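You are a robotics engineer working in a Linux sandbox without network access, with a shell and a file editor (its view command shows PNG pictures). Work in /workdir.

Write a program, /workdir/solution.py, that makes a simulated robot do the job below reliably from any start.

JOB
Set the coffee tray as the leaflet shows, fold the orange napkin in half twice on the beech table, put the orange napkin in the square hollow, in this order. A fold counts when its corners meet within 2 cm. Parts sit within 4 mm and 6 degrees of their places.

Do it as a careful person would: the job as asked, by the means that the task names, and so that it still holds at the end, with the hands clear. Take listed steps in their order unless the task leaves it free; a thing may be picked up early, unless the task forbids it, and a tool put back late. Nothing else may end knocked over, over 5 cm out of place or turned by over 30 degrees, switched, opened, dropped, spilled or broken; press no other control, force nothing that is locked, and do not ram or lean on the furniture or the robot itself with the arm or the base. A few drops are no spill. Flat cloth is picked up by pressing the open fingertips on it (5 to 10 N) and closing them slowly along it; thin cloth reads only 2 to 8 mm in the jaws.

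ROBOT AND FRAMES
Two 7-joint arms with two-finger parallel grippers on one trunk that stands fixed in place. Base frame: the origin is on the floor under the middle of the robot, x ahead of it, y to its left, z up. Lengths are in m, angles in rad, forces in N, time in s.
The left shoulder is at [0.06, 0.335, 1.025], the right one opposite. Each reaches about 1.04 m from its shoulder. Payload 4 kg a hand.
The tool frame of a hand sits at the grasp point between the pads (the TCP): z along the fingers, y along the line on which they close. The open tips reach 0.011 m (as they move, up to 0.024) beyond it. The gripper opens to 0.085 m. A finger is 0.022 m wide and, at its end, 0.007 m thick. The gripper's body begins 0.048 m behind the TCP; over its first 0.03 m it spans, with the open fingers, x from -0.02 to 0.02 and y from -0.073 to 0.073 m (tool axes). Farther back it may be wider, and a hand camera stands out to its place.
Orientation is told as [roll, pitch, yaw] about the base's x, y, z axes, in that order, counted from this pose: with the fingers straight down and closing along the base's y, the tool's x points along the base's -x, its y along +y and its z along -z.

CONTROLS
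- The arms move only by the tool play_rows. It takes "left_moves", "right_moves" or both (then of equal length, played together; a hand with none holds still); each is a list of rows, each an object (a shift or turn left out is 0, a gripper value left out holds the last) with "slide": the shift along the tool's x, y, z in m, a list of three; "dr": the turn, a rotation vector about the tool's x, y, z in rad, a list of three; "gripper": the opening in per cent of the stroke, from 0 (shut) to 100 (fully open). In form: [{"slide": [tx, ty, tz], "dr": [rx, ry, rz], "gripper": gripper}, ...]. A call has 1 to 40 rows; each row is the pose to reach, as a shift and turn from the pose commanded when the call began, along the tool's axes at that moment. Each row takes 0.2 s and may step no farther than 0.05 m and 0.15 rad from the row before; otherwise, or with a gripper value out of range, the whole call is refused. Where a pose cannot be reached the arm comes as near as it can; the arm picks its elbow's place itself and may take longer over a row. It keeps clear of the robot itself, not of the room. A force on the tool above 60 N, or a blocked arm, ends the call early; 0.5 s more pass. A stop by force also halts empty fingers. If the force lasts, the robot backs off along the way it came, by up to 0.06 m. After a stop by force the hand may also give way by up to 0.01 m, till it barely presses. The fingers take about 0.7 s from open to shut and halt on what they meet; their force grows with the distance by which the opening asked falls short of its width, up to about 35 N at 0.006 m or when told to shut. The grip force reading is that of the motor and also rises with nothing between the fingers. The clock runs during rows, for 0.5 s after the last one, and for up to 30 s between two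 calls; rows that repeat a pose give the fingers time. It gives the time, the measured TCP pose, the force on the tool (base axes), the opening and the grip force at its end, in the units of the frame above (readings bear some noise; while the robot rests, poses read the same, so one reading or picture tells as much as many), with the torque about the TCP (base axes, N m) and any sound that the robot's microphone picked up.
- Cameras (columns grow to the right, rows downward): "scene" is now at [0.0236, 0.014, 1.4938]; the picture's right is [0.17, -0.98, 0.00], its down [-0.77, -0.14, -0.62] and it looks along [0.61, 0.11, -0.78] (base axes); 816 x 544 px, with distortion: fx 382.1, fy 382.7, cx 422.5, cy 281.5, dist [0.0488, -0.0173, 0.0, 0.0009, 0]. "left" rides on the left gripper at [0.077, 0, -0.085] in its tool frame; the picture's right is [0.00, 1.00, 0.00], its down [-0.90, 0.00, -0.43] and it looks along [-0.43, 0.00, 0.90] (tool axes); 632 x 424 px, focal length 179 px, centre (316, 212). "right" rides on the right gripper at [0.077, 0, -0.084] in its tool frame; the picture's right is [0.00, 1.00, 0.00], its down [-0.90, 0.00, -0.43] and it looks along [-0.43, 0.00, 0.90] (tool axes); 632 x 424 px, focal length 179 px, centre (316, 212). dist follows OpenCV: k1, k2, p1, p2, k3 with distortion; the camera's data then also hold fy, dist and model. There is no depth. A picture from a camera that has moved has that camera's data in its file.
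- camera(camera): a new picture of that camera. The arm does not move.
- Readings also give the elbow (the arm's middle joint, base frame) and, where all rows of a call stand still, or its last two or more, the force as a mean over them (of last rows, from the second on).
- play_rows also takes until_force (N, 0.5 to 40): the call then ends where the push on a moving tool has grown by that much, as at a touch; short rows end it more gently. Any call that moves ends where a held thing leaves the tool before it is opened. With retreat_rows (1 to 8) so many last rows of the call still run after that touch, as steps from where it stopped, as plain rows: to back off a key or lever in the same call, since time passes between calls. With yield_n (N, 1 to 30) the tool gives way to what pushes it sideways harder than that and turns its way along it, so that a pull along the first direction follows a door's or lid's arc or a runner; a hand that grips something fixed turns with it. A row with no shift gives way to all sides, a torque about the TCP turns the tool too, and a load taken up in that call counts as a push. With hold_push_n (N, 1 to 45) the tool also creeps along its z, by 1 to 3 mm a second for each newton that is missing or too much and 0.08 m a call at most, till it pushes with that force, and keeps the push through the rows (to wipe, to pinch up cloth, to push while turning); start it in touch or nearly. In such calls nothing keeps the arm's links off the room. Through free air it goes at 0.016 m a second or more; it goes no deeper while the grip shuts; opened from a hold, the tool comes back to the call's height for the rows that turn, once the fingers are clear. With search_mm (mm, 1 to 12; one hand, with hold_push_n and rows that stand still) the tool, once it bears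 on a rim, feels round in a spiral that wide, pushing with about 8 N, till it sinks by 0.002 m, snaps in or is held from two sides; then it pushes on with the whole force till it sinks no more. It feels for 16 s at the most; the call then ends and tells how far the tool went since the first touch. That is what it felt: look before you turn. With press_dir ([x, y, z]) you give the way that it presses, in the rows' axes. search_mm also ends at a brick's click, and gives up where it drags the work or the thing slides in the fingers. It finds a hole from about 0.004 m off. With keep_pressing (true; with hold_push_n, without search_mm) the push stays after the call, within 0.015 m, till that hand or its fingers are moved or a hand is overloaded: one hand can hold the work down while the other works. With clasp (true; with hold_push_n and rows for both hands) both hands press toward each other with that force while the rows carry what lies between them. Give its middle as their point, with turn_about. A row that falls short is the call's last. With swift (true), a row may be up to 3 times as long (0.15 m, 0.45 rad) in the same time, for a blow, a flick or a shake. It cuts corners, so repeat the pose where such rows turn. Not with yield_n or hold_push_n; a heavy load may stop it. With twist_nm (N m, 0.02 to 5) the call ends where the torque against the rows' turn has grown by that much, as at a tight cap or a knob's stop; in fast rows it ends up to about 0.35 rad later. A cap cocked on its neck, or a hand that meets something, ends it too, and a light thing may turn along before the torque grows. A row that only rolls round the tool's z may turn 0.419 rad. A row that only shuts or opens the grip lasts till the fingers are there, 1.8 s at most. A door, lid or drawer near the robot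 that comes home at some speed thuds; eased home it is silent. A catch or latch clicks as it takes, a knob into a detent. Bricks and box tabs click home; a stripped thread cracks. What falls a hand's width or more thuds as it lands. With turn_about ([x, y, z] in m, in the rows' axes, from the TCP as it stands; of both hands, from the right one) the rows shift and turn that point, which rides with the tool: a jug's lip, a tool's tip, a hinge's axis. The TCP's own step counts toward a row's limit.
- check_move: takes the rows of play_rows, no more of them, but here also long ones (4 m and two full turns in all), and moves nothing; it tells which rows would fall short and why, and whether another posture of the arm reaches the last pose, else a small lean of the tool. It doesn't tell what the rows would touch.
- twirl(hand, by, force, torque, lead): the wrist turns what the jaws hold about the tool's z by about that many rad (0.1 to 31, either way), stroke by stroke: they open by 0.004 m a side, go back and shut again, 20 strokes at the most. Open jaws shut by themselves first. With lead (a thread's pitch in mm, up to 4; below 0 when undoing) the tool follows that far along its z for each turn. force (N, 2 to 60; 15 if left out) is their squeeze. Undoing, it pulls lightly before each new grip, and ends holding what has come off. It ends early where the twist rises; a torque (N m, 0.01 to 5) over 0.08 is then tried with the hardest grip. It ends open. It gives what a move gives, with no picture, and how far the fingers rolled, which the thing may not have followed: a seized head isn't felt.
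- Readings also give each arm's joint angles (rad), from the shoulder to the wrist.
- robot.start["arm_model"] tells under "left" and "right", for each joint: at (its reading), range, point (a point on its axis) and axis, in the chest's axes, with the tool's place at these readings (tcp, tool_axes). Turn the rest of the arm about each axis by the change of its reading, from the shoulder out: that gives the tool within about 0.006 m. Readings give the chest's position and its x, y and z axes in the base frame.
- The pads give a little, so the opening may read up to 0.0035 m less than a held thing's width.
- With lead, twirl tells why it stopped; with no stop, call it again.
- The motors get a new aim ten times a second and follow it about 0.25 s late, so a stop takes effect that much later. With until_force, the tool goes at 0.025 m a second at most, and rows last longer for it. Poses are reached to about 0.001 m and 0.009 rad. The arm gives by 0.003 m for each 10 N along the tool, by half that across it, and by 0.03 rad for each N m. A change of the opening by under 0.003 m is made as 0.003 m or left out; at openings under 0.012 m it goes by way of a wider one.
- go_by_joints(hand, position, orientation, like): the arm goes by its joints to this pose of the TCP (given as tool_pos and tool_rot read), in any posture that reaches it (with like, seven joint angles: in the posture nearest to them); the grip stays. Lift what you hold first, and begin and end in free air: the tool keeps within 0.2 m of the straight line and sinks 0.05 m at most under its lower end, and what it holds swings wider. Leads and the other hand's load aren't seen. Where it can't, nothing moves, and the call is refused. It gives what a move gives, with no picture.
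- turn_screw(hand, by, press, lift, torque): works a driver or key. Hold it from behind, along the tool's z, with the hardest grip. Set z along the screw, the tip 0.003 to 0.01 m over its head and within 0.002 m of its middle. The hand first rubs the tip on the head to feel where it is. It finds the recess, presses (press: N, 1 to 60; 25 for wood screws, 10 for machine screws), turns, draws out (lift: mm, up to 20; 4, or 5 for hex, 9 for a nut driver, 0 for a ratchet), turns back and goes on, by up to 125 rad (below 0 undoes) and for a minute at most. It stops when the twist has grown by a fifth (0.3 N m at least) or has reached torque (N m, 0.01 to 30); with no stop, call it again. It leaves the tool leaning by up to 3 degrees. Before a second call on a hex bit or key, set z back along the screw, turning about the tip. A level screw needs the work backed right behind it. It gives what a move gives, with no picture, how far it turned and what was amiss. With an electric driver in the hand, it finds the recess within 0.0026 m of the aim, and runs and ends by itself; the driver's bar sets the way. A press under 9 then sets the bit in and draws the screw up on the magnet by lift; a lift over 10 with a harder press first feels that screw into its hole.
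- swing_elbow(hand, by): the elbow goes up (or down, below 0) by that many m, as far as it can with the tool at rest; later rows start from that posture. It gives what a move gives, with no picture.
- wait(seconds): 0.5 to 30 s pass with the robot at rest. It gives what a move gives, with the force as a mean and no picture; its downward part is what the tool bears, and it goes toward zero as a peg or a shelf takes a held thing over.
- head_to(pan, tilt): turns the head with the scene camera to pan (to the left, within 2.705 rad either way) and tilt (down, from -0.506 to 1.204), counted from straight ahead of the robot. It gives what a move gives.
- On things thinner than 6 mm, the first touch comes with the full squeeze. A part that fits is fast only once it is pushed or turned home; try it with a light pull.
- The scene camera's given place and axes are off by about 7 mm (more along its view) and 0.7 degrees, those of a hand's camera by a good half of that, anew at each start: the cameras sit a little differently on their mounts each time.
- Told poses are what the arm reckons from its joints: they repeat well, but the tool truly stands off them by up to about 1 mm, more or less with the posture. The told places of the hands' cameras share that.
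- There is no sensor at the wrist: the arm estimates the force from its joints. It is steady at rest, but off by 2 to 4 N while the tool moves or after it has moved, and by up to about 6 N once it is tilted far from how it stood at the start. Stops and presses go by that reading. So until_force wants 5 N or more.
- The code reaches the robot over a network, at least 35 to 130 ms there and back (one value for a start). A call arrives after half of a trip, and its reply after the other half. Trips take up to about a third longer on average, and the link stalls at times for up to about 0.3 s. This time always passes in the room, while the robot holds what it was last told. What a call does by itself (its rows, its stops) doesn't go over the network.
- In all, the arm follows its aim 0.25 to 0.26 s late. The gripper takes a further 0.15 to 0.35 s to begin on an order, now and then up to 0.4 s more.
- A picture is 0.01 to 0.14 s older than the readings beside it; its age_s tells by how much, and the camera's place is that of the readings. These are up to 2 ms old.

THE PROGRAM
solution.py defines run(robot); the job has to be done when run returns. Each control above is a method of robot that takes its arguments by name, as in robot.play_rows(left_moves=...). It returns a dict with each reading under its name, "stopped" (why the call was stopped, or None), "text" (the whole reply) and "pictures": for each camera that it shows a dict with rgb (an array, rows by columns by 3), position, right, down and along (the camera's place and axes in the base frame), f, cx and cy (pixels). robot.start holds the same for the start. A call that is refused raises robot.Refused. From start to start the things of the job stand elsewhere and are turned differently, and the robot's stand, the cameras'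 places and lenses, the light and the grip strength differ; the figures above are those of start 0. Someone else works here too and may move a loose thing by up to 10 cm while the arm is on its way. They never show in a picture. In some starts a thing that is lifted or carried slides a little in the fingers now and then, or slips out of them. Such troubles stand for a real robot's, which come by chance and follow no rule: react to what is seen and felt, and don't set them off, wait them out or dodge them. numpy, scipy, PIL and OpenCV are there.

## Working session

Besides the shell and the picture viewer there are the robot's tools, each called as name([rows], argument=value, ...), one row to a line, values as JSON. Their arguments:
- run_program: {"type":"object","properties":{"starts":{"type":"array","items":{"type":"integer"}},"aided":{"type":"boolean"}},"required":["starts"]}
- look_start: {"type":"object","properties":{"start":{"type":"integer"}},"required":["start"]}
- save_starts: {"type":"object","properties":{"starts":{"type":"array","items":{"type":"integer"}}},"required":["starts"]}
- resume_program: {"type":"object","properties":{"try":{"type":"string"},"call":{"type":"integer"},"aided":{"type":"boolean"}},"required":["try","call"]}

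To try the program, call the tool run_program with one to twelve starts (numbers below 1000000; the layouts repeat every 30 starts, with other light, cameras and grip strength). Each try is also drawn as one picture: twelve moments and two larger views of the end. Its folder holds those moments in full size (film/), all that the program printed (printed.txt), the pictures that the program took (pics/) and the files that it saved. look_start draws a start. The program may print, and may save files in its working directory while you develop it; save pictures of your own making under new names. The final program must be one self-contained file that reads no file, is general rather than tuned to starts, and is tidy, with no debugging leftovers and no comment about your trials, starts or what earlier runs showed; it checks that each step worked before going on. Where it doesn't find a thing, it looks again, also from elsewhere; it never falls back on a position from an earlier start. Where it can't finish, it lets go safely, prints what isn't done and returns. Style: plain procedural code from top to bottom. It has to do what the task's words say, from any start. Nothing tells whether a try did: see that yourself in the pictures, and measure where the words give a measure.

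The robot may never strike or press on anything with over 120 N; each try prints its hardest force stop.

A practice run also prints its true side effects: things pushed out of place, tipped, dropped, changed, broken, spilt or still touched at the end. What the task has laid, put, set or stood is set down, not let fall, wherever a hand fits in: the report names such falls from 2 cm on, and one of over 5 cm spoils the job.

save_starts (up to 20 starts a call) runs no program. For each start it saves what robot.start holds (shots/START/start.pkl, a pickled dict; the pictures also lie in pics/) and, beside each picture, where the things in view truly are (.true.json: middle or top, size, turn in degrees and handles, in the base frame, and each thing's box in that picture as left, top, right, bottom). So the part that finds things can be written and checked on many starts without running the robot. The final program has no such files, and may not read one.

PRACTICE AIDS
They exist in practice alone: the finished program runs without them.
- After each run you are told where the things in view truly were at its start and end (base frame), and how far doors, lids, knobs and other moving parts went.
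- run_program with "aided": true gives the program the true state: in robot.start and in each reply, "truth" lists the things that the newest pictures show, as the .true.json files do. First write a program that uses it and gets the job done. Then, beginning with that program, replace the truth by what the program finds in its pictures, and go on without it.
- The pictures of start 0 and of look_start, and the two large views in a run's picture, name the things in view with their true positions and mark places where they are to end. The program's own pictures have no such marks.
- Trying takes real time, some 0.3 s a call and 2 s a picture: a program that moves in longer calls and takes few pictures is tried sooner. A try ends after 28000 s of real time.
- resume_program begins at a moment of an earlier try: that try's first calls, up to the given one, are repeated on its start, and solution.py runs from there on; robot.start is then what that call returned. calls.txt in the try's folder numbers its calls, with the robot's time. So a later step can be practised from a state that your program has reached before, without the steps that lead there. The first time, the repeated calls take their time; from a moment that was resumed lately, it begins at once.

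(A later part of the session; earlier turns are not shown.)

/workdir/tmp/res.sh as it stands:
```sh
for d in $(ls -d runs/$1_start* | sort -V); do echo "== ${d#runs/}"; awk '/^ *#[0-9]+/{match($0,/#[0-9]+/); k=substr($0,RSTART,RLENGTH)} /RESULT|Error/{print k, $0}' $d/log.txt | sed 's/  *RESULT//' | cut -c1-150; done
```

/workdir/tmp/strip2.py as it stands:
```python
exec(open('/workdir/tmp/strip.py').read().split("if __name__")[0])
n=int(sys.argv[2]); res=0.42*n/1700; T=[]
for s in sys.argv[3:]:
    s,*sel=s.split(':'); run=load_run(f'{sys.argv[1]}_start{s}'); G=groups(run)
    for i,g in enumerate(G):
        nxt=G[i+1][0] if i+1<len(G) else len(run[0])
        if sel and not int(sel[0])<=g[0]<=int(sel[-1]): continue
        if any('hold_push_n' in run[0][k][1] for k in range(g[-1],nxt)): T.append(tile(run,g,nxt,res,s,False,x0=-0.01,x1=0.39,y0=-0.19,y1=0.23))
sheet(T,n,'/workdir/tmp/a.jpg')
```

run_program(starts=[0,1,5,6,8,10,11,13,14,19,22,26], aided=true)

```text
start 0: the program ran to its end; ended at 452 s after 249 calls; force stops 0; side effects: none; picture: runs/025_start0/film.png
truly, at the start (base frame, m): copper cup holder middle [0.625, 0.381, 0.763], turned -91.0 degrees; porcelain cup middle [0.626, 0.466, 0.765], turned -91.0 degrees; copper dome middle [0.735, 0.38, 0.763], turned -91.0 degrees; teal tumbler middle [0.746, 0.463, 0.781], turned -91.0 degrees; brass sweet dish middle [0.762, 0.544, 0.761], turned -91.0 degrees; pink sweet middle [0.612, 0.547, 0.752], turned -91.0 degrees; brass dish lid middle [0.687, 0.545, 0.76], turned -91.0 degrees; orange napkin middle [0.672, 0.165, 0.762], its own corners [[0.668, 0.162, 0.74], [0.771, 0.199, 0.741], [0.711, 0.127, 0.783], [0.548, 0.16, 0.741]], 22% lying open; beech table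 top [0.88, 0.13, 0.74], turned -90.0 degrees; square hollow top [0.632, -0.17, 0.748], turned -90.0 degrees; blue cup tray middle [0.686, 0.46, 0.747], turned -91.0 degrees; walnut coffee tray middle [0.68, -0.17, 0.748], turned -90.0 degrees
truly, at the end (base frame, m): copper cup holder middle [0.625, 0.381, 0.763], turned -91.0 degrees; porcelain cup middle [0.626, 0.466, 0.765], turned -91.0 degrees; copper dome middle [0.735, 0.38, 0.763], turned -91.0 degrees; teal tumbler middle [0.746, 0.463, 0.781], turned -91.0 degrees; brass sweet dish middle [0.762, 0.544, 0.761], turned -91.0 degrees; pink sweet middle [0.612, 0.547, 0.752], turned -91.0 degrees; brass dish lid middle [0.687, 0.545, 0.76], turned -91.0 degrees; orange napkin middle [0.697, 0.125, 0.744], its own corners [[0.531, 0.078, 0.742], [0.812, 0.154, 0.743], [0.79, 0.223, 0.743], [0.581, 0.258, 0.753]], 62% lying open; beech table top [0.88, 0.13, 0.74], turned -90.0 degrees; square hollow top [0.632, -0.17, 0.748], turned -90.0 degrees; walnut coffee tray middle [0.68, -0.17, 0.748], turned -90.0 degrees; blue cup tray middle [0.686, 0.46, 0.747], turned -91.0 degrees
real 2462 clock 451.9

start 1: the program ran to its end; ended at 406 s after 215 calls; force stops 0; side effects: none; picture: runs/025_start1/film.png
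truly, at the start (base frame, m): copper cup holder middle [0.619, 0.381, 0.763], turned -87.0 degrees; porcelain cup middle [0.65, 0.452, 0.765], turned 81.0 degrees; copper dome middle [0.729, 0.387, 0.763], turned -87.0 degrees; teal tumbler middle [0.734, 0.47, 0.781], turned -87.0 degrees; brass sweet dish middle [0.745, 0.553, 0.761], turned -87.0 degrees; pink sweet middle [0.596, 0.545, 0.752], turned -87.0 degrees; brass dish lid middle [0.67, 0.549, 0.76], turned -87.0 degrees; orange napkin middle [0.709, 0.152, 0.763], its own corners [[0.713, 0.152, 0.74], [0.816, 0.185, 0.743], [0.745, 0.146, 0.79], [0.585, 0.168, 0.741]], 19% lying open; beech table top [0.88, 0.13, 0.74], turned -90.0 degrees; square hollow top [0.632, -0.17, 0.748], turned -90.0 degrees; blue cup tray middle [0.675, 0.464, 0.747], turned -87.0 degrees
truly, at the end (base frame, m): copper cup holder middle [0.619, 0.381, 0.763], turned -87.0 degrees; porcelain cup middle [0.65, 0.452, 0.765], turned 81.0 degrees; copper dome middle [0.729, 0.387, 0.763], turned -87.0 degrees; teal tumbler middle [0.734, 0.47, 0.781], turned -87.0 degrees; brass sweet dish middle [0.745, 0.553, 0.761], turned -87.0 degrees; pink sweet middle [0.596, 0.545, 0.752], turned -87.0 degrees; brass dish lid middle [0.67, 0.549, 0.76], turned -87.0 degrees; orange napkin middle [0.682, 0.15, 0.75], its own corners [[0.706, 0.183, 0.749], [0.534, 0.159, 0.746], [0.58, 0.104, 0.762], [0.723, 0.23, 0.742]], 25% lying open; beech table top [0.88, 0.13, 0.74], turned -90.0 degrees; square hollow top [0.632, -0.17, 0.748], turned -90.0 degrees; walnut coffee tray middle [0.68, -0.17, 0.748], turned -90.0 degrees; blue cup tray middle [0.675, 0.464, 0.747], turned -87.0 degrees
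real 2447 clock 406.2

start 5: the program ran to its end; ended at 466 s after 258 calls; force stops 0; side effects: none; picture: runs/025_start5/film.png
truly, at the start (base frame, m): copper cup holder middle [0.606, 0.367, 0.763], turned -93.0 degrees; porcelain cup middle [0.646, 0.443, 0.765], turned -58.0 degrees; copper dome middle [0.716, 0.361, 0.763], turned -93.0 degrees; teal tumbler middle [0.73, 0.443, 0.781], turned -93.0 degrees; brass sweet dish middle [0.75, 0.524, 0.761], turned -93.0 degrees; pink sweet middle [0.6, 0.533, 0.752], turned -93.0 degrees; brass dish lid middle [0.675, 0.529, 0.76], turned -93.0 degrees; orange napkin middle [0.613, 0.083, 0.762], its own corners [[0.616, 0.078, 0.74], [0.743, 0.103, 0.742], [0.649, 0.043, 0.778], [0.495, 0.087, 0.741]], 25% lying open; beech table top [0.88, 0.13, 0.74], turned -90.0 degrees; square hollow top [0.632, -0.17, 0.748], turned -90.0 degrees; walnut coffee tray middle [0.68, -0.17, 0.748], turned -90.0 degrees
truly, at the end (base frame, m): copper cup holder middle [0.606, 0.367, 0.763], turned -93.0 degrees; porcelain cup middle [0.646, 0.443, 0.765], turned -58.0 degrees; copper dome middle [0.716, 0.361, 0.763], turned -93.0 degrees; teal tumbler middle [0.73, 0.443, 0.781], turned -93.0 degrees; brass sweet dish middle [0.75, 0.524, 0.761], turned -93.0 degrees; pink sweet middle [0.6, 0.533, 0.752], turned -93.0 degrees; brass dish lid middle [0.675, 0.529, 0.76], turned -93.0 degrees; orange napkin middle [0.705, 0.137, 0.744], its own corners [[0.724, 0.174, 0.742], [0.612, 0.27, 0.741], [0.607, -0.01, 0.742], [0.692, 0.004, 0.753]], 55% lying open; beech table top [0.88, 0.13, 0.74], turned -90.0 degrees; square hollow top [0.632, -0.17, 0.748], turned -90.0 degrees; walnut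 coffee tray middle [0.68, -0.17, 0.748], turned -90.0 degrees; blue cup tray middle [0.67, 0.444, 0.747], turned -93.0 degrees
real 2357 clock 466.2

start 6: the program ran to its end; ended at 400 s after 205 calls; force stops 0; side effects: none; picture: runs/025_start6/film.png
truly, at the start (base frame, m): copper cup holder middle [0.639, 0.362, 0.763], turned -92.0 degrees; porcelain cup middle [0.662, 0.438, 0.765], turned -56.0 degrees; copper dome middle [0.749, 0.359, 0.763], turned -92.0 degrees; teal tumbler middle [0.762, 0.441, 0.781], turned -92.0 degrees; brass sweet dish middle [0.78, 0.523, 0.761], turned -92.0 degrees; pink sweet middle [0.63, 0.527, 0.752], turned -92.0 degrees; brass dish lid middle [0.705, 0.525, 0.76], turned -92.0 degrees; orange napkin middle [0.595, 0.098, 0.76], its own corners [[0.584, 0.107, 0.741], [0.687, 0.12, 0.741], [0.599, 0.036, 0.75], [0.479, 0.089, 0.741]], 21% lying open; beech table top [0.88, 0.13, 0.74], turned -90.0 degrees; square hollow top [0.632, -0.17, 0.748], turned -90.0 degrees; blue cup tray middle [0.702, 0.44, 0.747], turned -92.0 degrees; walnut coffee tray middle [0.68, -0.17, 0.748], turned -90.0 degrees
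truly, at the end (base frame, m): copper cup holder middle [0.639, 0.362, 0.763], turned -92.0 degrees; porcelain cup middle [0.662, 0.438, 0.765], turned -56.0 degrees; copper dome middle [0.749, 0.359, 0.763], turned -92.0 degrees; teal tumbler middle [0.762, 0.441, 0.781], turned -92.0 degrees; brass sweet dish middle [0.78, 0.523, 0.761], turned -92.0 degrees; pink sweet middle [0.63, 0.527, 0.752], turned -92.0 degrees; brass dish lid middle [0.705, 0.525, 0.76], turned -92.0 degrees; orange napkin middle [0.634, -0.158, 0.755], its own corners [[0.573, -0.24, 0.749], [0.605, -0.139, 0.75], [0.56, -0.229, 0.769], [0.567, -0.214, 0.749]], 27% lying open; beech table top [0.88, 0.13, 0.74], turned -90.0 degrees; square hollow top [0.632, -0.17, 0.748], turned -90.0 degrees; walnut coffee tray middle [0.68, -0.17, 0.748], turned -90.0 degrees; blue cup tray middle [0.702, 0.44, 0.747], turned -92.0 degrees
real 2217 clock 399.4

start 8: the program ran to its end; ended at 404 s after 225 calls; force stops 0; side effects: none; picture: runs/025_start8/film.png
truly, at the start (base frame, m): copper cup holder middle [0.619, 0.417, 0.763], turned -87.0 degrees; porcelain cup middle [0.605, 0.492, 0.765], turned -158.0 degrees; copper dome middle [0.729, 0.424, 0.763], turned -87.0 degrees; teal tumbler middle [0.734, 0.507, 0.781], turned -87.0 degrees; brass sweet dish middle [0.744, 0.59, 0.761], turned -87.0 degrees; pink sweet middle [0.594, 0.581, 0.752], turned -87.0 degrees; brass dish lid middle [0.669, 0.585, 0.76], turned -87.0 degrees; orange napkin middle [0.651, 0.198, 0.761], its own corners [[0.647, 0.206, 0.741], [0.753, 0.229, 0.744], [0.66, 0.16, 0.765], [0.519, 0.181, 0.741]], 22% lying open; beech table top [0.88, 0.18, 0.74], turned -90.0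 degrees; square hollow top [0.632, -0.12, 0.748], turned -90.0 degrees; walnut coffee tray middle [0.68, -0.12, 0.748], turned -90.0 degrees; blue cup tray middle [0.674, 0.501, 0.747], turned -87.0 degrees
truly, at the end (base frame, m): copper cup holder middle [0.619, 0.417, 0.763], turned -87.0 degrees; porcelain cup middle [0.605, 0.492, 0.765], turned -158.0 degrees; copper dome middle [0.729, 0.424, 0.763], turned -87.0 degrees; teal tumbler middle [0.734, 0.507, 0.781], turned -87.0 degrees; brass sweet dish middle [0.744, 0.59, 0.761], turned -87.0 degrees; pink sweet middle [0.594, 0.581, 0.752], turned -87.0 degrees; brass dish lid middle [0.669, 0.585, 0.76], turned -87.0 degrees; orange napkin middle [0.65, 0.158, 0.743], its own corners [[0.531, -0.008, 0.741], [0.502, 0.287, 0.741], [0.724, 0.286, 0.779], [0.739, 0.043, 0.742]], 81% lying open; beech table top [0.88, 0.18, 0.74], turned -90.0 degrees; square hollow top [0.632, -0.12, 0.748], turned -90.0 degrees; walnut coffee tray middle [0.68, -0.12, 0.748], turned -90.0 degrees; blue cup tray middle [0.674, 0.501, 0.747], turned -87.0 degrees
real 2304 clock 404.1

start 10: the program ran to its end; ended at 442 s after 262 calls; force stops 0; side effects: none; picture: runs/025_start10/film.png
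truly, at the start (base frame, m): copper cup holder middle [0.615, 0.469, 0.763], turned -152.0 degrees; porcelain cup middle [0.631, 0.56, 0.765], turned -89.0 degrees; copper dome middle [0.743, 0.478, 0.763], turned -89.0 degrees; teal tumbler middle [0.751, 0.561, 0.781], turned -89.0 degrees; brass sweet dish middle [0.764, 0.644, 0.761], turned -89.0 degrees; pink sweet middle [0.614, 0.64, 0.752], turned -89.0 degrees; brass dish lid middle [0.689, 0.642, 0.76], turned -89.0 degrees; orange napkin middle [0.628, 0.19, 0.758], its own corners [[0.615, 0.189, 0.741], [0.704, 0.242, 0.741], [0.628, 0.129, 0.76], [0.492, 0.183, 0.741]], 21% lying open; beech table top [0.88, 0.23, 0.74], turned -90.0 degrees; square hollow top [0.632, -0.07, 0.748], turned -90.0 degrees; blue cup tray middle [0.691, 0.557, 0.747], turned -89.0 degrees
truly, at the end (base frame, m): copper cup holder middle [0.615, 0.469, 0.763], turned -152.0 degrees; porcelain cup middle [0.631, 0.56, 0.765], turned -89.0 degrees; copper dome middle [0.743, 0.478, 0.763], turned -89.0 degrees; teal tumbler middle [0.751, 0.561, 0.781], turned -89.0 degrees; brass sweet dish middle [0.764, 0.644, 0.761], turned -89.0 degrees; pink sweet middle [0.614, 0.64, 0.752], turned -89.0 degrees; brass dish lid middle [0.689, 0.642, 0.76], turned -89.0 degrees; orange napkin middle [0.629, 0.176, 0.75], its own corners [[0.558, 0.137, 0.756], [0.686, 0.147, 0.758], [0.678, 0.18, 0.745], [0.53, 0.253, 0.741]], 36% lying open; beech table top [0.88, 0.23, 0.74], turned -90.0 degrees; square hollow top [0.632, -0.07, 0.748], turned -90.0 degrees; walnut coffee tray middle [0.68, -0.07, 0.748], turned -90.0 degrees; blue cup tray middle [0.691, 0.557, 0.747], turned -89.0 degrees
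real 2336 clock 442.2

start 11: the program ran to its end; ended at 417 s after 232 calls; force stops 0; side effects: none; picture: runs/025_start11/film.png
truly, at the start (base frame, m): copper cup holder middle [0.624, 0.426, 0.763], turned -84.0 degrees; porcelain cup middle [0.605, 0.503, 0.765], turned 169.0 degrees; copper dome middle [0.734, 0.437, 0.763], turned -84.0 degrees; teal tumbler middle [0.735, 0.521, 0.781], turned -84.0 degrees; brass sweet dish middle [0.742, 0.604, 0.761], turned -84.0 degrees; pink sweet middle [0.593, 0.589, 0.752], turned -84.0 degrees; brass dish lid middle [0.667, 0.597, 0.76], turned -84.0 degrees; orange napkin middle [0.65, 0.217, 0.763], its own corners [[0.647, 0.205, 0.74], [0.752, 0.246, 0.741], [0.638, 0.166, 0.741], [0.511, 0.201, 0.741]], 23% lying open; beech table top [0.88, 0.18, 0.74], turned -90.0 degrees; square hollow top [0.632, -0.12, 0.748], turned -90.0 degrees; blue cup tray middle [0.676, 0.512, 0.747], turned -84.0 degrees
truly, at the end (base frame, m): copper cup holder middle [0.624, 0.426, 0.763], turned -84.0 degrees; porcelain cup middle [0.605, 0.503, 0.765], turned 169.0 degrees; copper dome middle [0.734, 0.437, 0.763], turned -84.0 degrees; teal tumbler middle [0.735, 0.521, 0.781], turned -84.0 degrees; brass sweet dish middle [0.742, 0.604, 0.761], turned -84.0 degrees; pink sweet middle [0.593, 0.589, 0.752], turned -84.0 degrees; brass dish lid middle [0.667, 0.597, 0.76], turned -84.0 degrees; orange napkin middle [0.686, 0.193, 0.744], its own corners [[0.751, 0.301, 0.761], [0.746, 0.051, 0.749], [0.527, 0.081, 0.749], [0.584, 0.225, 0.741]], 68% lying open; beech table top [0.88, 0.18, 0.74], turned -90.0 degrees; square hollow top [0.632, -0.12, 0.748], turned -90.0 degrees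; walnut coffee tray middle [0.68, -0.12, 0.748], turned -90.0 degrees; blue cup tray middle [0.676, 0.512, 0.747], turned -84.0 degrees
real 2403 clock 417.1

start 13: the program ran to its end; ended at 361 s after 192 calls; force stops 0; side effects: none; picture: runs/025_start13/film.png
truly, at the start (base frame, m): copper cup holder middle [0.633, 0.339, 0.763], turned -89.0 degrees; porcelain cup middle [0.632, 0.424, 0.765], turned -89.0 degrees; copper dome middle [0.743, 0.34, 0.763], turned -89.0 degrees; teal tumbler middle [0.752, 0.423, 0.781], turned -89.0 degrees; brass sweet dish middle [0.766, 0.506, 0.761], turned -89.0 degrees; pink sweet middle [0.616, 0.503, 0.752], turned -89.0 degrees; brass dish lid middle [0.691, 0.505, 0.76], turned -89.0 degrees; orange napkin middle [0.727, 0.055, 0.76], its own corners [[0.708, 0.045, 0.741], [0.806, 0.076, 0.741], [0.67, 0.008, 0.768], [0.664, -0.004, 0.741]], 20% lying open; beech table top [0.88, 0.08, 0.74], turned -90.0 degrees; square hollow top [0.632, -0.22, 0.748], turned -90.0 degrees; walnut coffee tray middle [0.68, -0.22, 0.748], turned -90.0 degrees; blue cup tray middle [0.692, 0.42, 0.747], turned -89.0 degrees
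truly, at the end (base frame, m): copper cup holder middle [0.633, 0.339, 0.763], turned -89.0 degrees; porcelain cup middle [0.632, 0.424, 0.765], turned -89.0 degrees; copper dome middle [0.743, 0.34, 0.763], turned -89.0 degrees; teal tumbler middle [0.752, 0.423, 0.781], turned -89.0 degrees; brass sweet dish middle [0.766, 0.506, 0.761], turned -89.0 degrees; pink sweet middle [0.616, 0.503, 0.752], turned -89.0 degrees; brass dish lid middle [0.691, 0.505, 0.76], turned -89.0 degrees; orange napkin middle [0.632, -0.217, 0.753], its own corners [[0.569, -0.286, 0.756], [0.569, -0.286, 0.757], [0.579, -0.283, 0.767], [0.58, -0.28, 0.775]], 26% lying open; beech table top [0.88, 0.08, 0.74], turned -90.0 degrees; square hollow top [0.632, -0.22, 0.748], turned -90.0 degrees; walnut coffee tray middle [0.68, -0.22, 0.748], turned -90.0 degrees; blue cup tray middle [0.692, 0.42, 0.747], turned -89.0 degrees
real 2095 clock 361.1

start 14: the program ran to its end; ended at 446 s after 224 calls; force stops 0; side effects: none; picture: runs/025_start14/film.png
truly, at the start (base frame, m): copper cup holder middle [0.632, 0.381, 0.763], turned -79.0 degrees; porcelain cup middle [0.642, 0.462, 0.765], turned 160.0 degrees; copper dome middle [0.74, 0.402, 0.763], turned -79.0 degrees; teal tumbler middle [0.734, 0.485, 0.781], turned -79.0 degrees; brass sweet dish middle [0.733, 0.569, 0.761], turned -79.0 degrees; pink sweet middle [0.586, 0.54, 0.752], turned -79.0 degrees; brass dish lid middle [0.66, 0.555, 0.76], turned -79.0 degrees; orange napkin middle [0.649, 0.109, 0.758], its own corners [[0.639, 0.093, 0.741], [0.752, 0.122, 0.741], [0.63, 0.083, 0.783], [0.557, 0.086, 0.741]], 23% lying open; beech table top [0.88, 0.13, 0.74], turned -90.0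 degrees; square hollow top [0.632, -0.17, 0.748], turned -90.0 degrees; blue cup tray middle [0.676, 0.471, 0.747], turned -79.0 degrees; walnut coffee tray middle [0.68, -0.17, 0.748], turned -90.0 degrees
truly, at the end (base frame, m): copper cup holder middle [0.632, 0.381, 0.763], turned -79.0 degrees; porcelain cup middle [0.642, 0.462, 0.765], turned 160.0 degrees; copper dome middle [0.74, 0.402, 0.763], turned -79.0 degrees; teal tumbler middle [0.734, 0.485, 0.781], turned -79.0 degrees; brass sweet dish middle [0.733, 0.569, 0.761], turned -79.0 degrees; pink sweet middle [0.586, 0.54, 0.752], turned -79.0 degrees; brass dish lid middle [0.66, 0.555, 0.76], turned -79.0 degrees; orange napkin middle [0.689, 0.175, 0.749], its own corners [[0.751, 0.184, 0.778], [0.523, 0.243, 0.741], [0.715, 0.207, 0.759], [0.751, 0.082, 0.741]], 38% lying open; beech table top [0.88, 0.13, 0.74], turned -90.0 degrees; square hollow top [0.632, -0.17, 0.748], turned -90.0 degrees; walnut coffee tray middle [0.68, -0.17, 0.748], turned -90.0 degrees; blue cup tray middle [0.676, 0.471, 0.747], turned -79.0 degrees
real 2441 clock 446.2

start 19: the program ran to its end; ended at 442 s after 232 calls; force stops 0; side effects: none; picture: runs/025_start19/film.png
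truly, at the start (base frame, m): copper cup holder middle [0.604, 0.343, 0.763], turned -95.0 degrees; porcelain cup middle [0.632, 0.421, 0.765], turned -157.0 degrees; copper dome middle [0.713, 0.333, 0.763], turned -95.0 degrees; teal tumbler middle [0.731, 0.415, 0.781], turned -95.0 degrees; brass sweet dish middle [0.753, 0.495, 0.761], turned -95.0 degrees; pink sweet middle [0.604, 0.508, 0.752], turned -95.0 degrees; brass dish lid middle [0.678, 0.502, 0.76], turned -95.0 degrees; orange napkin middle [0.684, 0.075, 0.766], its own corners [[0.687, 0.065, 0.744], [0.787, 0.084, 0.742], [0.694, 0.035, 0.785], [0.566, 0.087, 0.741]], 20% lying open; beech table top [0.88, 0.08, 0.74], turned -90.0 degrees; square hollow top [0.632, -0.22, 0.748], turned -90.0 degrees; blue cup tray middle [0.671, 0.417, 0.747], turned -95.0 degrees; walnut coffee tray middle [0.68, -0.22, 0.748], turned -90.0 degrees
truly, at the end (base frame, m): copper cup holder middle [0.604, 0.343, 0.763], turned -95.0 degrees; porcelain cup middle [0.632, 0.421, 0.765], turned -157.0 degrees; copper dome middle [0.713, 0.333, 0.763], turned -95.0 degrees; teal tumbler middle [0.731, 0.415, 0.781], turned -95.0 degrees; brass sweet dish middle [0.753, 0.495, 0.761], turned -95.0 degrees; pink sweet middle [0.604, 0.508, 0.752], turned -95.0 degrees; brass dish lid middle [0.678, 0.502, 0.76], turned -95.0 degrees; orange napkin middle [0.664, 0.103, 0.742], its own corners [[0.532, 0.255, 0.746], [0.753, 0.219, 0.753], [0.763, -0.044, 0.759], [0.518, -0.034, 0.741]], 87% lying open; beech table top [0.88, 0.08, 0.74], turned -90.0 degrees; square hollow top [0.632, -0.22, 0.748], turned -90.0 degrees; walnut coffee tray middle [0.68, -0.22, 0.748], turned -90.0 degrees; blue cup tray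 middle [0.671, 0.417, 0.747], turned -95.0 degrees
real 2409 clock 441.8

start 22: the program ran to its end; ended at 399 s after 208 calls; force stops 0; side effects: none; picture: runs/025_start22/film.png
truly, at the start (base frame, m): copper cup holder middle [0.642, 0.318, 0.763], turned -58.0 degrees; porcelain cup middle [0.616, 0.411, 0.765], turned -90.0 degrees; copper dome middle [0.726, 0.325, 0.763], turned -90.0 degrees; teal tumbler middle [0.736, 0.408, 0.781], turned -90.0 degrees; brass sweet dish middle [0.752, 0.49, 0.761], turned -90.0 degrees; pink sweet middle [0.602, 0.491, 0.752], turned -90.0 degrees; brass dish lid middle [0.677, 0.491, 0.76], turned -90.0 degrees; orange napkin middle [0.699, 0.086, 0.762], its own corners [[0.697, 0.058, 0.74], [0.782, 0.091, 0.741], [0.612, 0.102, 0.767], [0.596, 0.051, 0.741]], 21% lying open; beech table top [0.88, 0.08, 0.74], turned -90.0 degrees; square hollow top [0.632, -0.22, 0.748], turned -90.0 degrees; walnut coffee tray middle [0.68, -0.22, 0.748], turned -90.0 degrees; blue cup tray middle [0.676, 0.406, 0.747], turned -90.0 degrees
truly, at the end (base frame, m): copper cup holder middle [0.642, 0.318, 0.763], turned -58.0 degrees; porcelain cup middle [0.616, 0.411, 0.765], turned -90.0 degrees; copper dome middle [0.726, 0.325, 0.763], turned -90.0 degrees; teal tumbler middle [0.736, 0.408, 0.781], turned -90.0 degrees; brass sweet dish middle [0.752, 0.49, 0.761], turned -90.0 degrees; pink sweet middle [0.602, 0.491, 0.752], turned -90.0 degrees; brass dish lid middle [0.677, 0.491, 0.76], turned -90.0 degrees; orange napkin middle [0.626, -0.216, 0.752], its own corners [[0.568, -0.272, 0.757], [0.564, -0.271, 0.763], [0.549, -0.282, 0.754], [0.547, -0.275, 0.751]], 26% lying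 open; beech table top [0.88, 0.08, 0.74], turned -90.0 degrees; square hollow top [0.632, -0.22, 0.748], turned -90.0 degrees; walnut coffee tray middle [0.68, -0.22, 0.748], turned -90.0 degrees; blue cup tray middle [0.676, 0.406, 0.747], turned -90.0 degrees
real 2145 clock 399.3

start 26: the program ran to its end; ended at 434 s after 232 calls; force stops 0; side effects: none; picture: runs/025_start26/film.png
truly, at the start (base frame, m): copper cup holder middle [0.631, 0.476, 0.763], turned -78.0 degrees; porcelain cup middle [0.613, 0.559, 0.765], turned -78.0 degrees; copper dome middle [0.739, 0.499, 0.763], turned -78.0 degrees; teal tumbler middle [0.731, 0.583, 0.781], turned -78.0 degrees; brass sweet dish middle [0.728, 0.666, 0.761], turned -78.0 degrees; pink sweet middle [0.581, 0.634, 0.752], turned -78.0 degrees; brass dish lid middle [0.655, 0.65, 0.76], turned -78.0 degrees; orange napkin middle [0.651, 0.265, 0.757], its own corners [[0.65, 0.302, 0.741], [0.756, 0.312, 0.745], [0.686, 0.195, 0.741], [0.541, 0.295, 0.741]], 22% lying open; beech table top [0.88, 0.23, 0.74], turned -90.0 degrees; square hollow top [0.632, -0.07, 0.748], turned -90.0 degrees; blue cup tray middle [0.673, 0.567, 0.747], turned -78.0 degrees; walnut coffee tray middle [0.68, -0.07, 0.748], turned -90.0 degrees
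truly, at the end (base frame, m): copper cup holder middle [0.631, 0.476, 0.763], turned -78.0 degrees; porcelain cup middle [0.613, 0.559, 0.765], turned -78.0 degrees; copper dome middle [0.739, 0.499, 0.763], turned -78.0 degrees; teal tumbler middle [0.731, 0.583, 0.781], turned -78.0 degrees; brass sweet dish middle [0.728, 0.666, 0.761], turned -78.0 degrees; pink sweet middle [0.581, 0.634, 0.752], turned -78.0 degrees; brass dish lid middle [0.655, 0.65, 0.76], turned -78.0 degrees; orange napkin middle [0.629, -0.065, 0.752], its own corners [[0.564, -0.136, 0.78], [0.581, -0.106, 0.758], [0.572, -0.12, 0.772], [0.583, -0.135, 0.749]], 27% lying open; beech table top [0.88, 0.23, 0.74], turned -90.0 degrees; square hollow top [0.632, -0.07, 0.748], turned -90.0 degrees; walnut coffee tray middle [0.68, -0.07, 0.748], turned -90.0 degrees; blue cup tray middle [0.673, 0.567, 0.747], turned -78.0 degrees
real 2421 clock 433.8
```

```bash
cd /workdir; sh tmp/res.sh 025; grep -h MISS runs/025_start*/log.txt | cut -c1-250 | head -20; python3 tmp/strip2.py 025 10 0 1 5 6 8 10 11 13 14 19 22 26 && echo ok
```

```text
== 025_start0
#161 spread 122TT
#170 fold1 [42, 130, 1] [-11, -9, 0] [-6, -8, 0] [-5, -297, 0] max 305 top 27
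#187 fold2 [-15, -183, 4] [-3, 12, -3] [-11, -10, 5] [8, 18, -33] max 38 top 28 True 0.0 0.09
#198 put [94, -372, 21] [0, 7, -4] [-65, -69, 0] [57, 75, -12] max 94 top 24 True
#249 spread failed 2
== 025_start1
#100 spread 12T
#113 fold1 [96, 124, 1] [-82, -26, 0] [-19, -33, 0] [-42, -291, 0] max 330 top 24
#130 fold2 [35, -131, 22] [-54, -87, -26] [-3, -38, -17] [-47, -25, -28] max 105 top 32 True 0.005 0.09
#141 put [181, -242, 9] [-81, -154, 0] [-26, -125, 3] [-70, 1, 0] max 174 top 57 True
#215 spread failed 21
== 025_start5
#258 spread failed 1222T2T222
== 025_start6
#164 spread 12222T
#177 fold1 [46, 123, 6] [-10, -25, -4] [18, -14, -3] [-2, -295, -2] max 309 top 33
#194 fold2 [-25, -183, -5] [42, 94, 7] [14, -18, 10] [7, 12, -18] max 103 top 27 True 0.0 0.09
#205 put [83, -360, 29] [45, 90, -19] [6, -26, 0] [7, 15, -20] max 105 top 45 True
== 025_start8
#120 spread 122T
#129 fold1 [37, 121, 1] [-4, -12, 0] [-4, -7, 0] [-1, -297, 0] max 304 top 24
#146 fold2 [-5, -175, 20] [-18, 23, -7] [-3, -9, 3] [-9, -10, -42] max 53 top 35 True 0.01 0.09
#157 put [101, -367, 23] [-10, 20, -1] [-7, -10, 0] [-4, 1, -14] max 31 top 35 True
#225 spread failed 22
== 025_start10
#153 spread 122TT
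#162 fold1 [37, 119, 1] [-4, -2, 0] [1, 3, 3] [-7, -295, 4] max 295 top 23
#179 fold2 [-9, -166, 23] [-11, -21, -19] [-1, 1, 8] [-10, -22, -30] max 38 top 23 True 0.005 0.115
#190 put [99, -351, 23] [-11, -27, -8] [0, 1, 1] [-11, -26, -12] max 30 top 25 True
#262 spread failed 22
== 025_start11
#100 spread 12T
#109 fold1 [37, 122, 1] [-5, -8, 3] [-7, -3, -1] [-1, -298, 1] max 301 top 22
#126 fold2 [-10, -169, 16] [1, 7, -10] [-1, -10, 2] [6, -3, -43] max 43 top 19 True 0.01 0.115
#137 put [99, -363, 28] [-1, 4, -7] [2, -11, 3] [-10, -5, -19] max 23 top 28 True
#232 spread failed 22T
== 025_start13
#155 spread 1222T
#164 fold1 [32, 107, 1] [-2, 2, 4] [1, 4, -1] [0, -296, 8] max 298 top 23
#181 fold2 [-13, -193, 12] [2, -3, -13] [-1, 1, 2] [-8, -8, -42] max 43 top 20 True 0.005 0.09
#192 put [102, -368, 35] [-1, -3, -8] [0, 0, 1] [-11, -6, -19] max 22 top 35 True
== 025_start14
#127 spread 122T
#136 fold1 [30, 110, 1] [3, 3, 0] [-8, 5, -2] [10, -294, 6] max 297 top 24
#153 fold2 [-11, -185, 13] [10, -3, -8] [1, 3, 1] [-1, 3, -38] max 38 top 19 True 0.01 0.09
#156 put failed
#224 spread failed 12
== 025_start19
#232 spread failed 122TT2222
== 025_start22
#171 spread 12222T
#180 fold1 [40, 117, 1] [11, 8, 2] [-3, 13, -3] [-6, -296, 3] max 304 top 25
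#197 fold2 [-13, -168, 21] [3, -6, -8] [2, 11, 2] [-3, -16, -47] max 49 top 23 True 0.005 0.115
#208 put [86, -354, 23] [4, -1, -6] [-2, 7, -3] [-15, -11, -9] max 22 top 33 True
== 025_start26
#195 spread 12222TT
#204 fold1 [28, 112, 2] [11, -14, 12] [-2, -1, 8] [6, -298, -1] max 299 top 22
#221 fold2 [-11, -180, 14] [7, 18, -12] [-23, 1, 11] [9, -17, -41] max 45 top 18 True 0.01 0.09
#232 put [95, -359, 32] [9, 14, -14] [-19, -1, 31] [11, -15, -23] max 40 top 40 True
   #38 t57/177  L6 [86.6, 41.0, 40.6] R(h-0.78 t0.30) F[-1, 0, -2] w2.6 MISS5 
   #59 t98/452  L8 [67.7, 41.3, 26.6] R(h-0.97 t0.70) F[0, 0, 8] w1.6 MISS6 R8 [142.7, -40.6, 27.7] R(h2.17 t0.60) F[-2, -2, 8] w5.1 MISS6 
   #60 t99/469  L6 [67.2, 41.5, 40.2] R(h-0.97 t0.70) F[-1, 0, -2] w1.6 MISS4 R6 [140.9, -41.2, 37.5] R(h2.17 t0.60) F[-2, 1, 0] w4.8 MISS8 
    #63 t108/535  L25 [49.7, 119.4, 344.2] R(h-1.79 t0.69) F[-1, -1, -1] w1.6 MISS43 R25 [49.9, -100.8, 345.4] R(h1.34 t0.70) F[-2, 0, -1] w0.0 MISS43 stopped in row 14 (right hand): the held thing left the tool; the commanded pose is now the measure
   #97 t163/817  L8 [243.1, 177.7, 27.3] R(h-1.67 t0.50) F[-3, 1, 7] w1.9 MISS5 R8 [51.7, 21.2, 27.5] R(h0.97 t0.51) F[0, 3, 9] w1.9 MISS7 
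   #98 t165/831  L6 [241.7, 176.8, 39.0] R(h-1.67 t0.50) F[-2, 0, -3] w1.9 MISS7 R6 [51.0, 19.4, 39.0] R(h0.97 t0.50) F[2, 2, 1] w1.9 MISS7 
    #101 t170/875  L6 [49.8, 132.1, 345.2] R(h-0.73 t0.31) F[-1, -4, -1] w1.9 MISS22 R6 [48.6, -113.4, 347.1] R(h1.92 t0.30) F[-1, 4, 0] w1.9 MISS21 stopped in row 4 (left hand): the force on the tool changed by as much as was asked; the commanded po
   #117 t197/1000  L8 [50.7, 137.1, 27.2] R(h-0.75 t0.30) F[0, -2, 6] w0.6 MISS5 R8 [55.3, -112.1, 27.5] R(h0.79 t0.31) F[-2, 5, 8] w1.6 MISS5 
   #118 t198/1013  L6 [49.9, 139.8, 40.5] R(h-0.75 t0.30) F[-1, 0, -2] w0.6 MISS5 R6 [55.2, -115.5, 38.9] R(h0.79 t0.30) F[0, 1, -1] w1.6 MISS7 
   #121 t204/1044  L8 [50.0, 137.6, 26.3] R(h-0.75 t0.30) F[-1, -1, 9] w0.0 MISS4 
   #122 t206/1055  L6 [49.0, 138.8, 40.3] R(h-0.75 t0.30) F[0, 0, -2] w0.0 MISS4 
   #125 t212/1089  L8 [50.2, 137.9, 26.1] R(h-0.76 t0.30) F[-1, -2, 7] w1.9 MISS5 
   #126 t213/1099  L6 [49.7, 138.8, 40.0] R(h-0.75 t0.30) F[-1, 1, -3] w1.6 MISS4 
   #143 t243/1238  L8 [78.5, 149.7, 27.1] R(h-0.83 t0.31) F[-2, -2, 8] w1.9 MISS5 R8 [65.3, -99.4, 27.4] R(h0.72 t0.31) F[-2, 3, 8] w1.3 MISS6 
   #144 t245/1249  L6 [78.2, 151.8, 40.1] R(h-0.83 t0.30) F[0, -2, -1] w1.6 MISS5 R6 [64.4, -102.2, 39.4] R(h0.72 t0.30) F[0, 2, 0] w1.3 MISS7 
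   #164 t285/1441  L8 [227.2, 141.9, 26.8] R(h-1.64 t0.30) F[0, 0, 6] w1.9 MISS4 R8 [208.5, -115.3, 27.4] R(h1.50 t0.30) F[0, 0, 7] w6.1 MISS4 
   #165 t287/1454  L6 [225.3, 141.6, 38.3] R(h-1.63 t0.30) F[-1, 1, -2] w1.9 MISS7 R6 [206.6, -116.3, 38.8] R(h1.50 t0.30) F[-1, 1, -1] w1.9 MISS7 
  #178 t321/1709  L32 [104.7, -138.2, 39.5] R(h1.59 t0.31) F[-6, 2, -1] w1.9 MISS4 R32 [-9.7, -161.4, 31.7] R(h-1.57 t0.45) F[4, -2, 0] w1.9 
  #191 t354/1923  L32 [99.1, -240.7, 37.9] R(h1.49 t0.56) F[-1, 1, 1] w3.8 MISS5 R32 [100.8, -363.2, 41.3] R(h1.82 t0.69) F[1, 1, 0] w3.5 
   #229 t424/2287  L8 [47.1, 12.2, 26.1] R(h-0.97 t0.70) F[-1, 2, 7] w1.9 MISS7 R8 [155.7, -90.5, 26.2] R(h2.18 t0.70) F[-2, -1, 10] w2.6 MISS8 
ok
```

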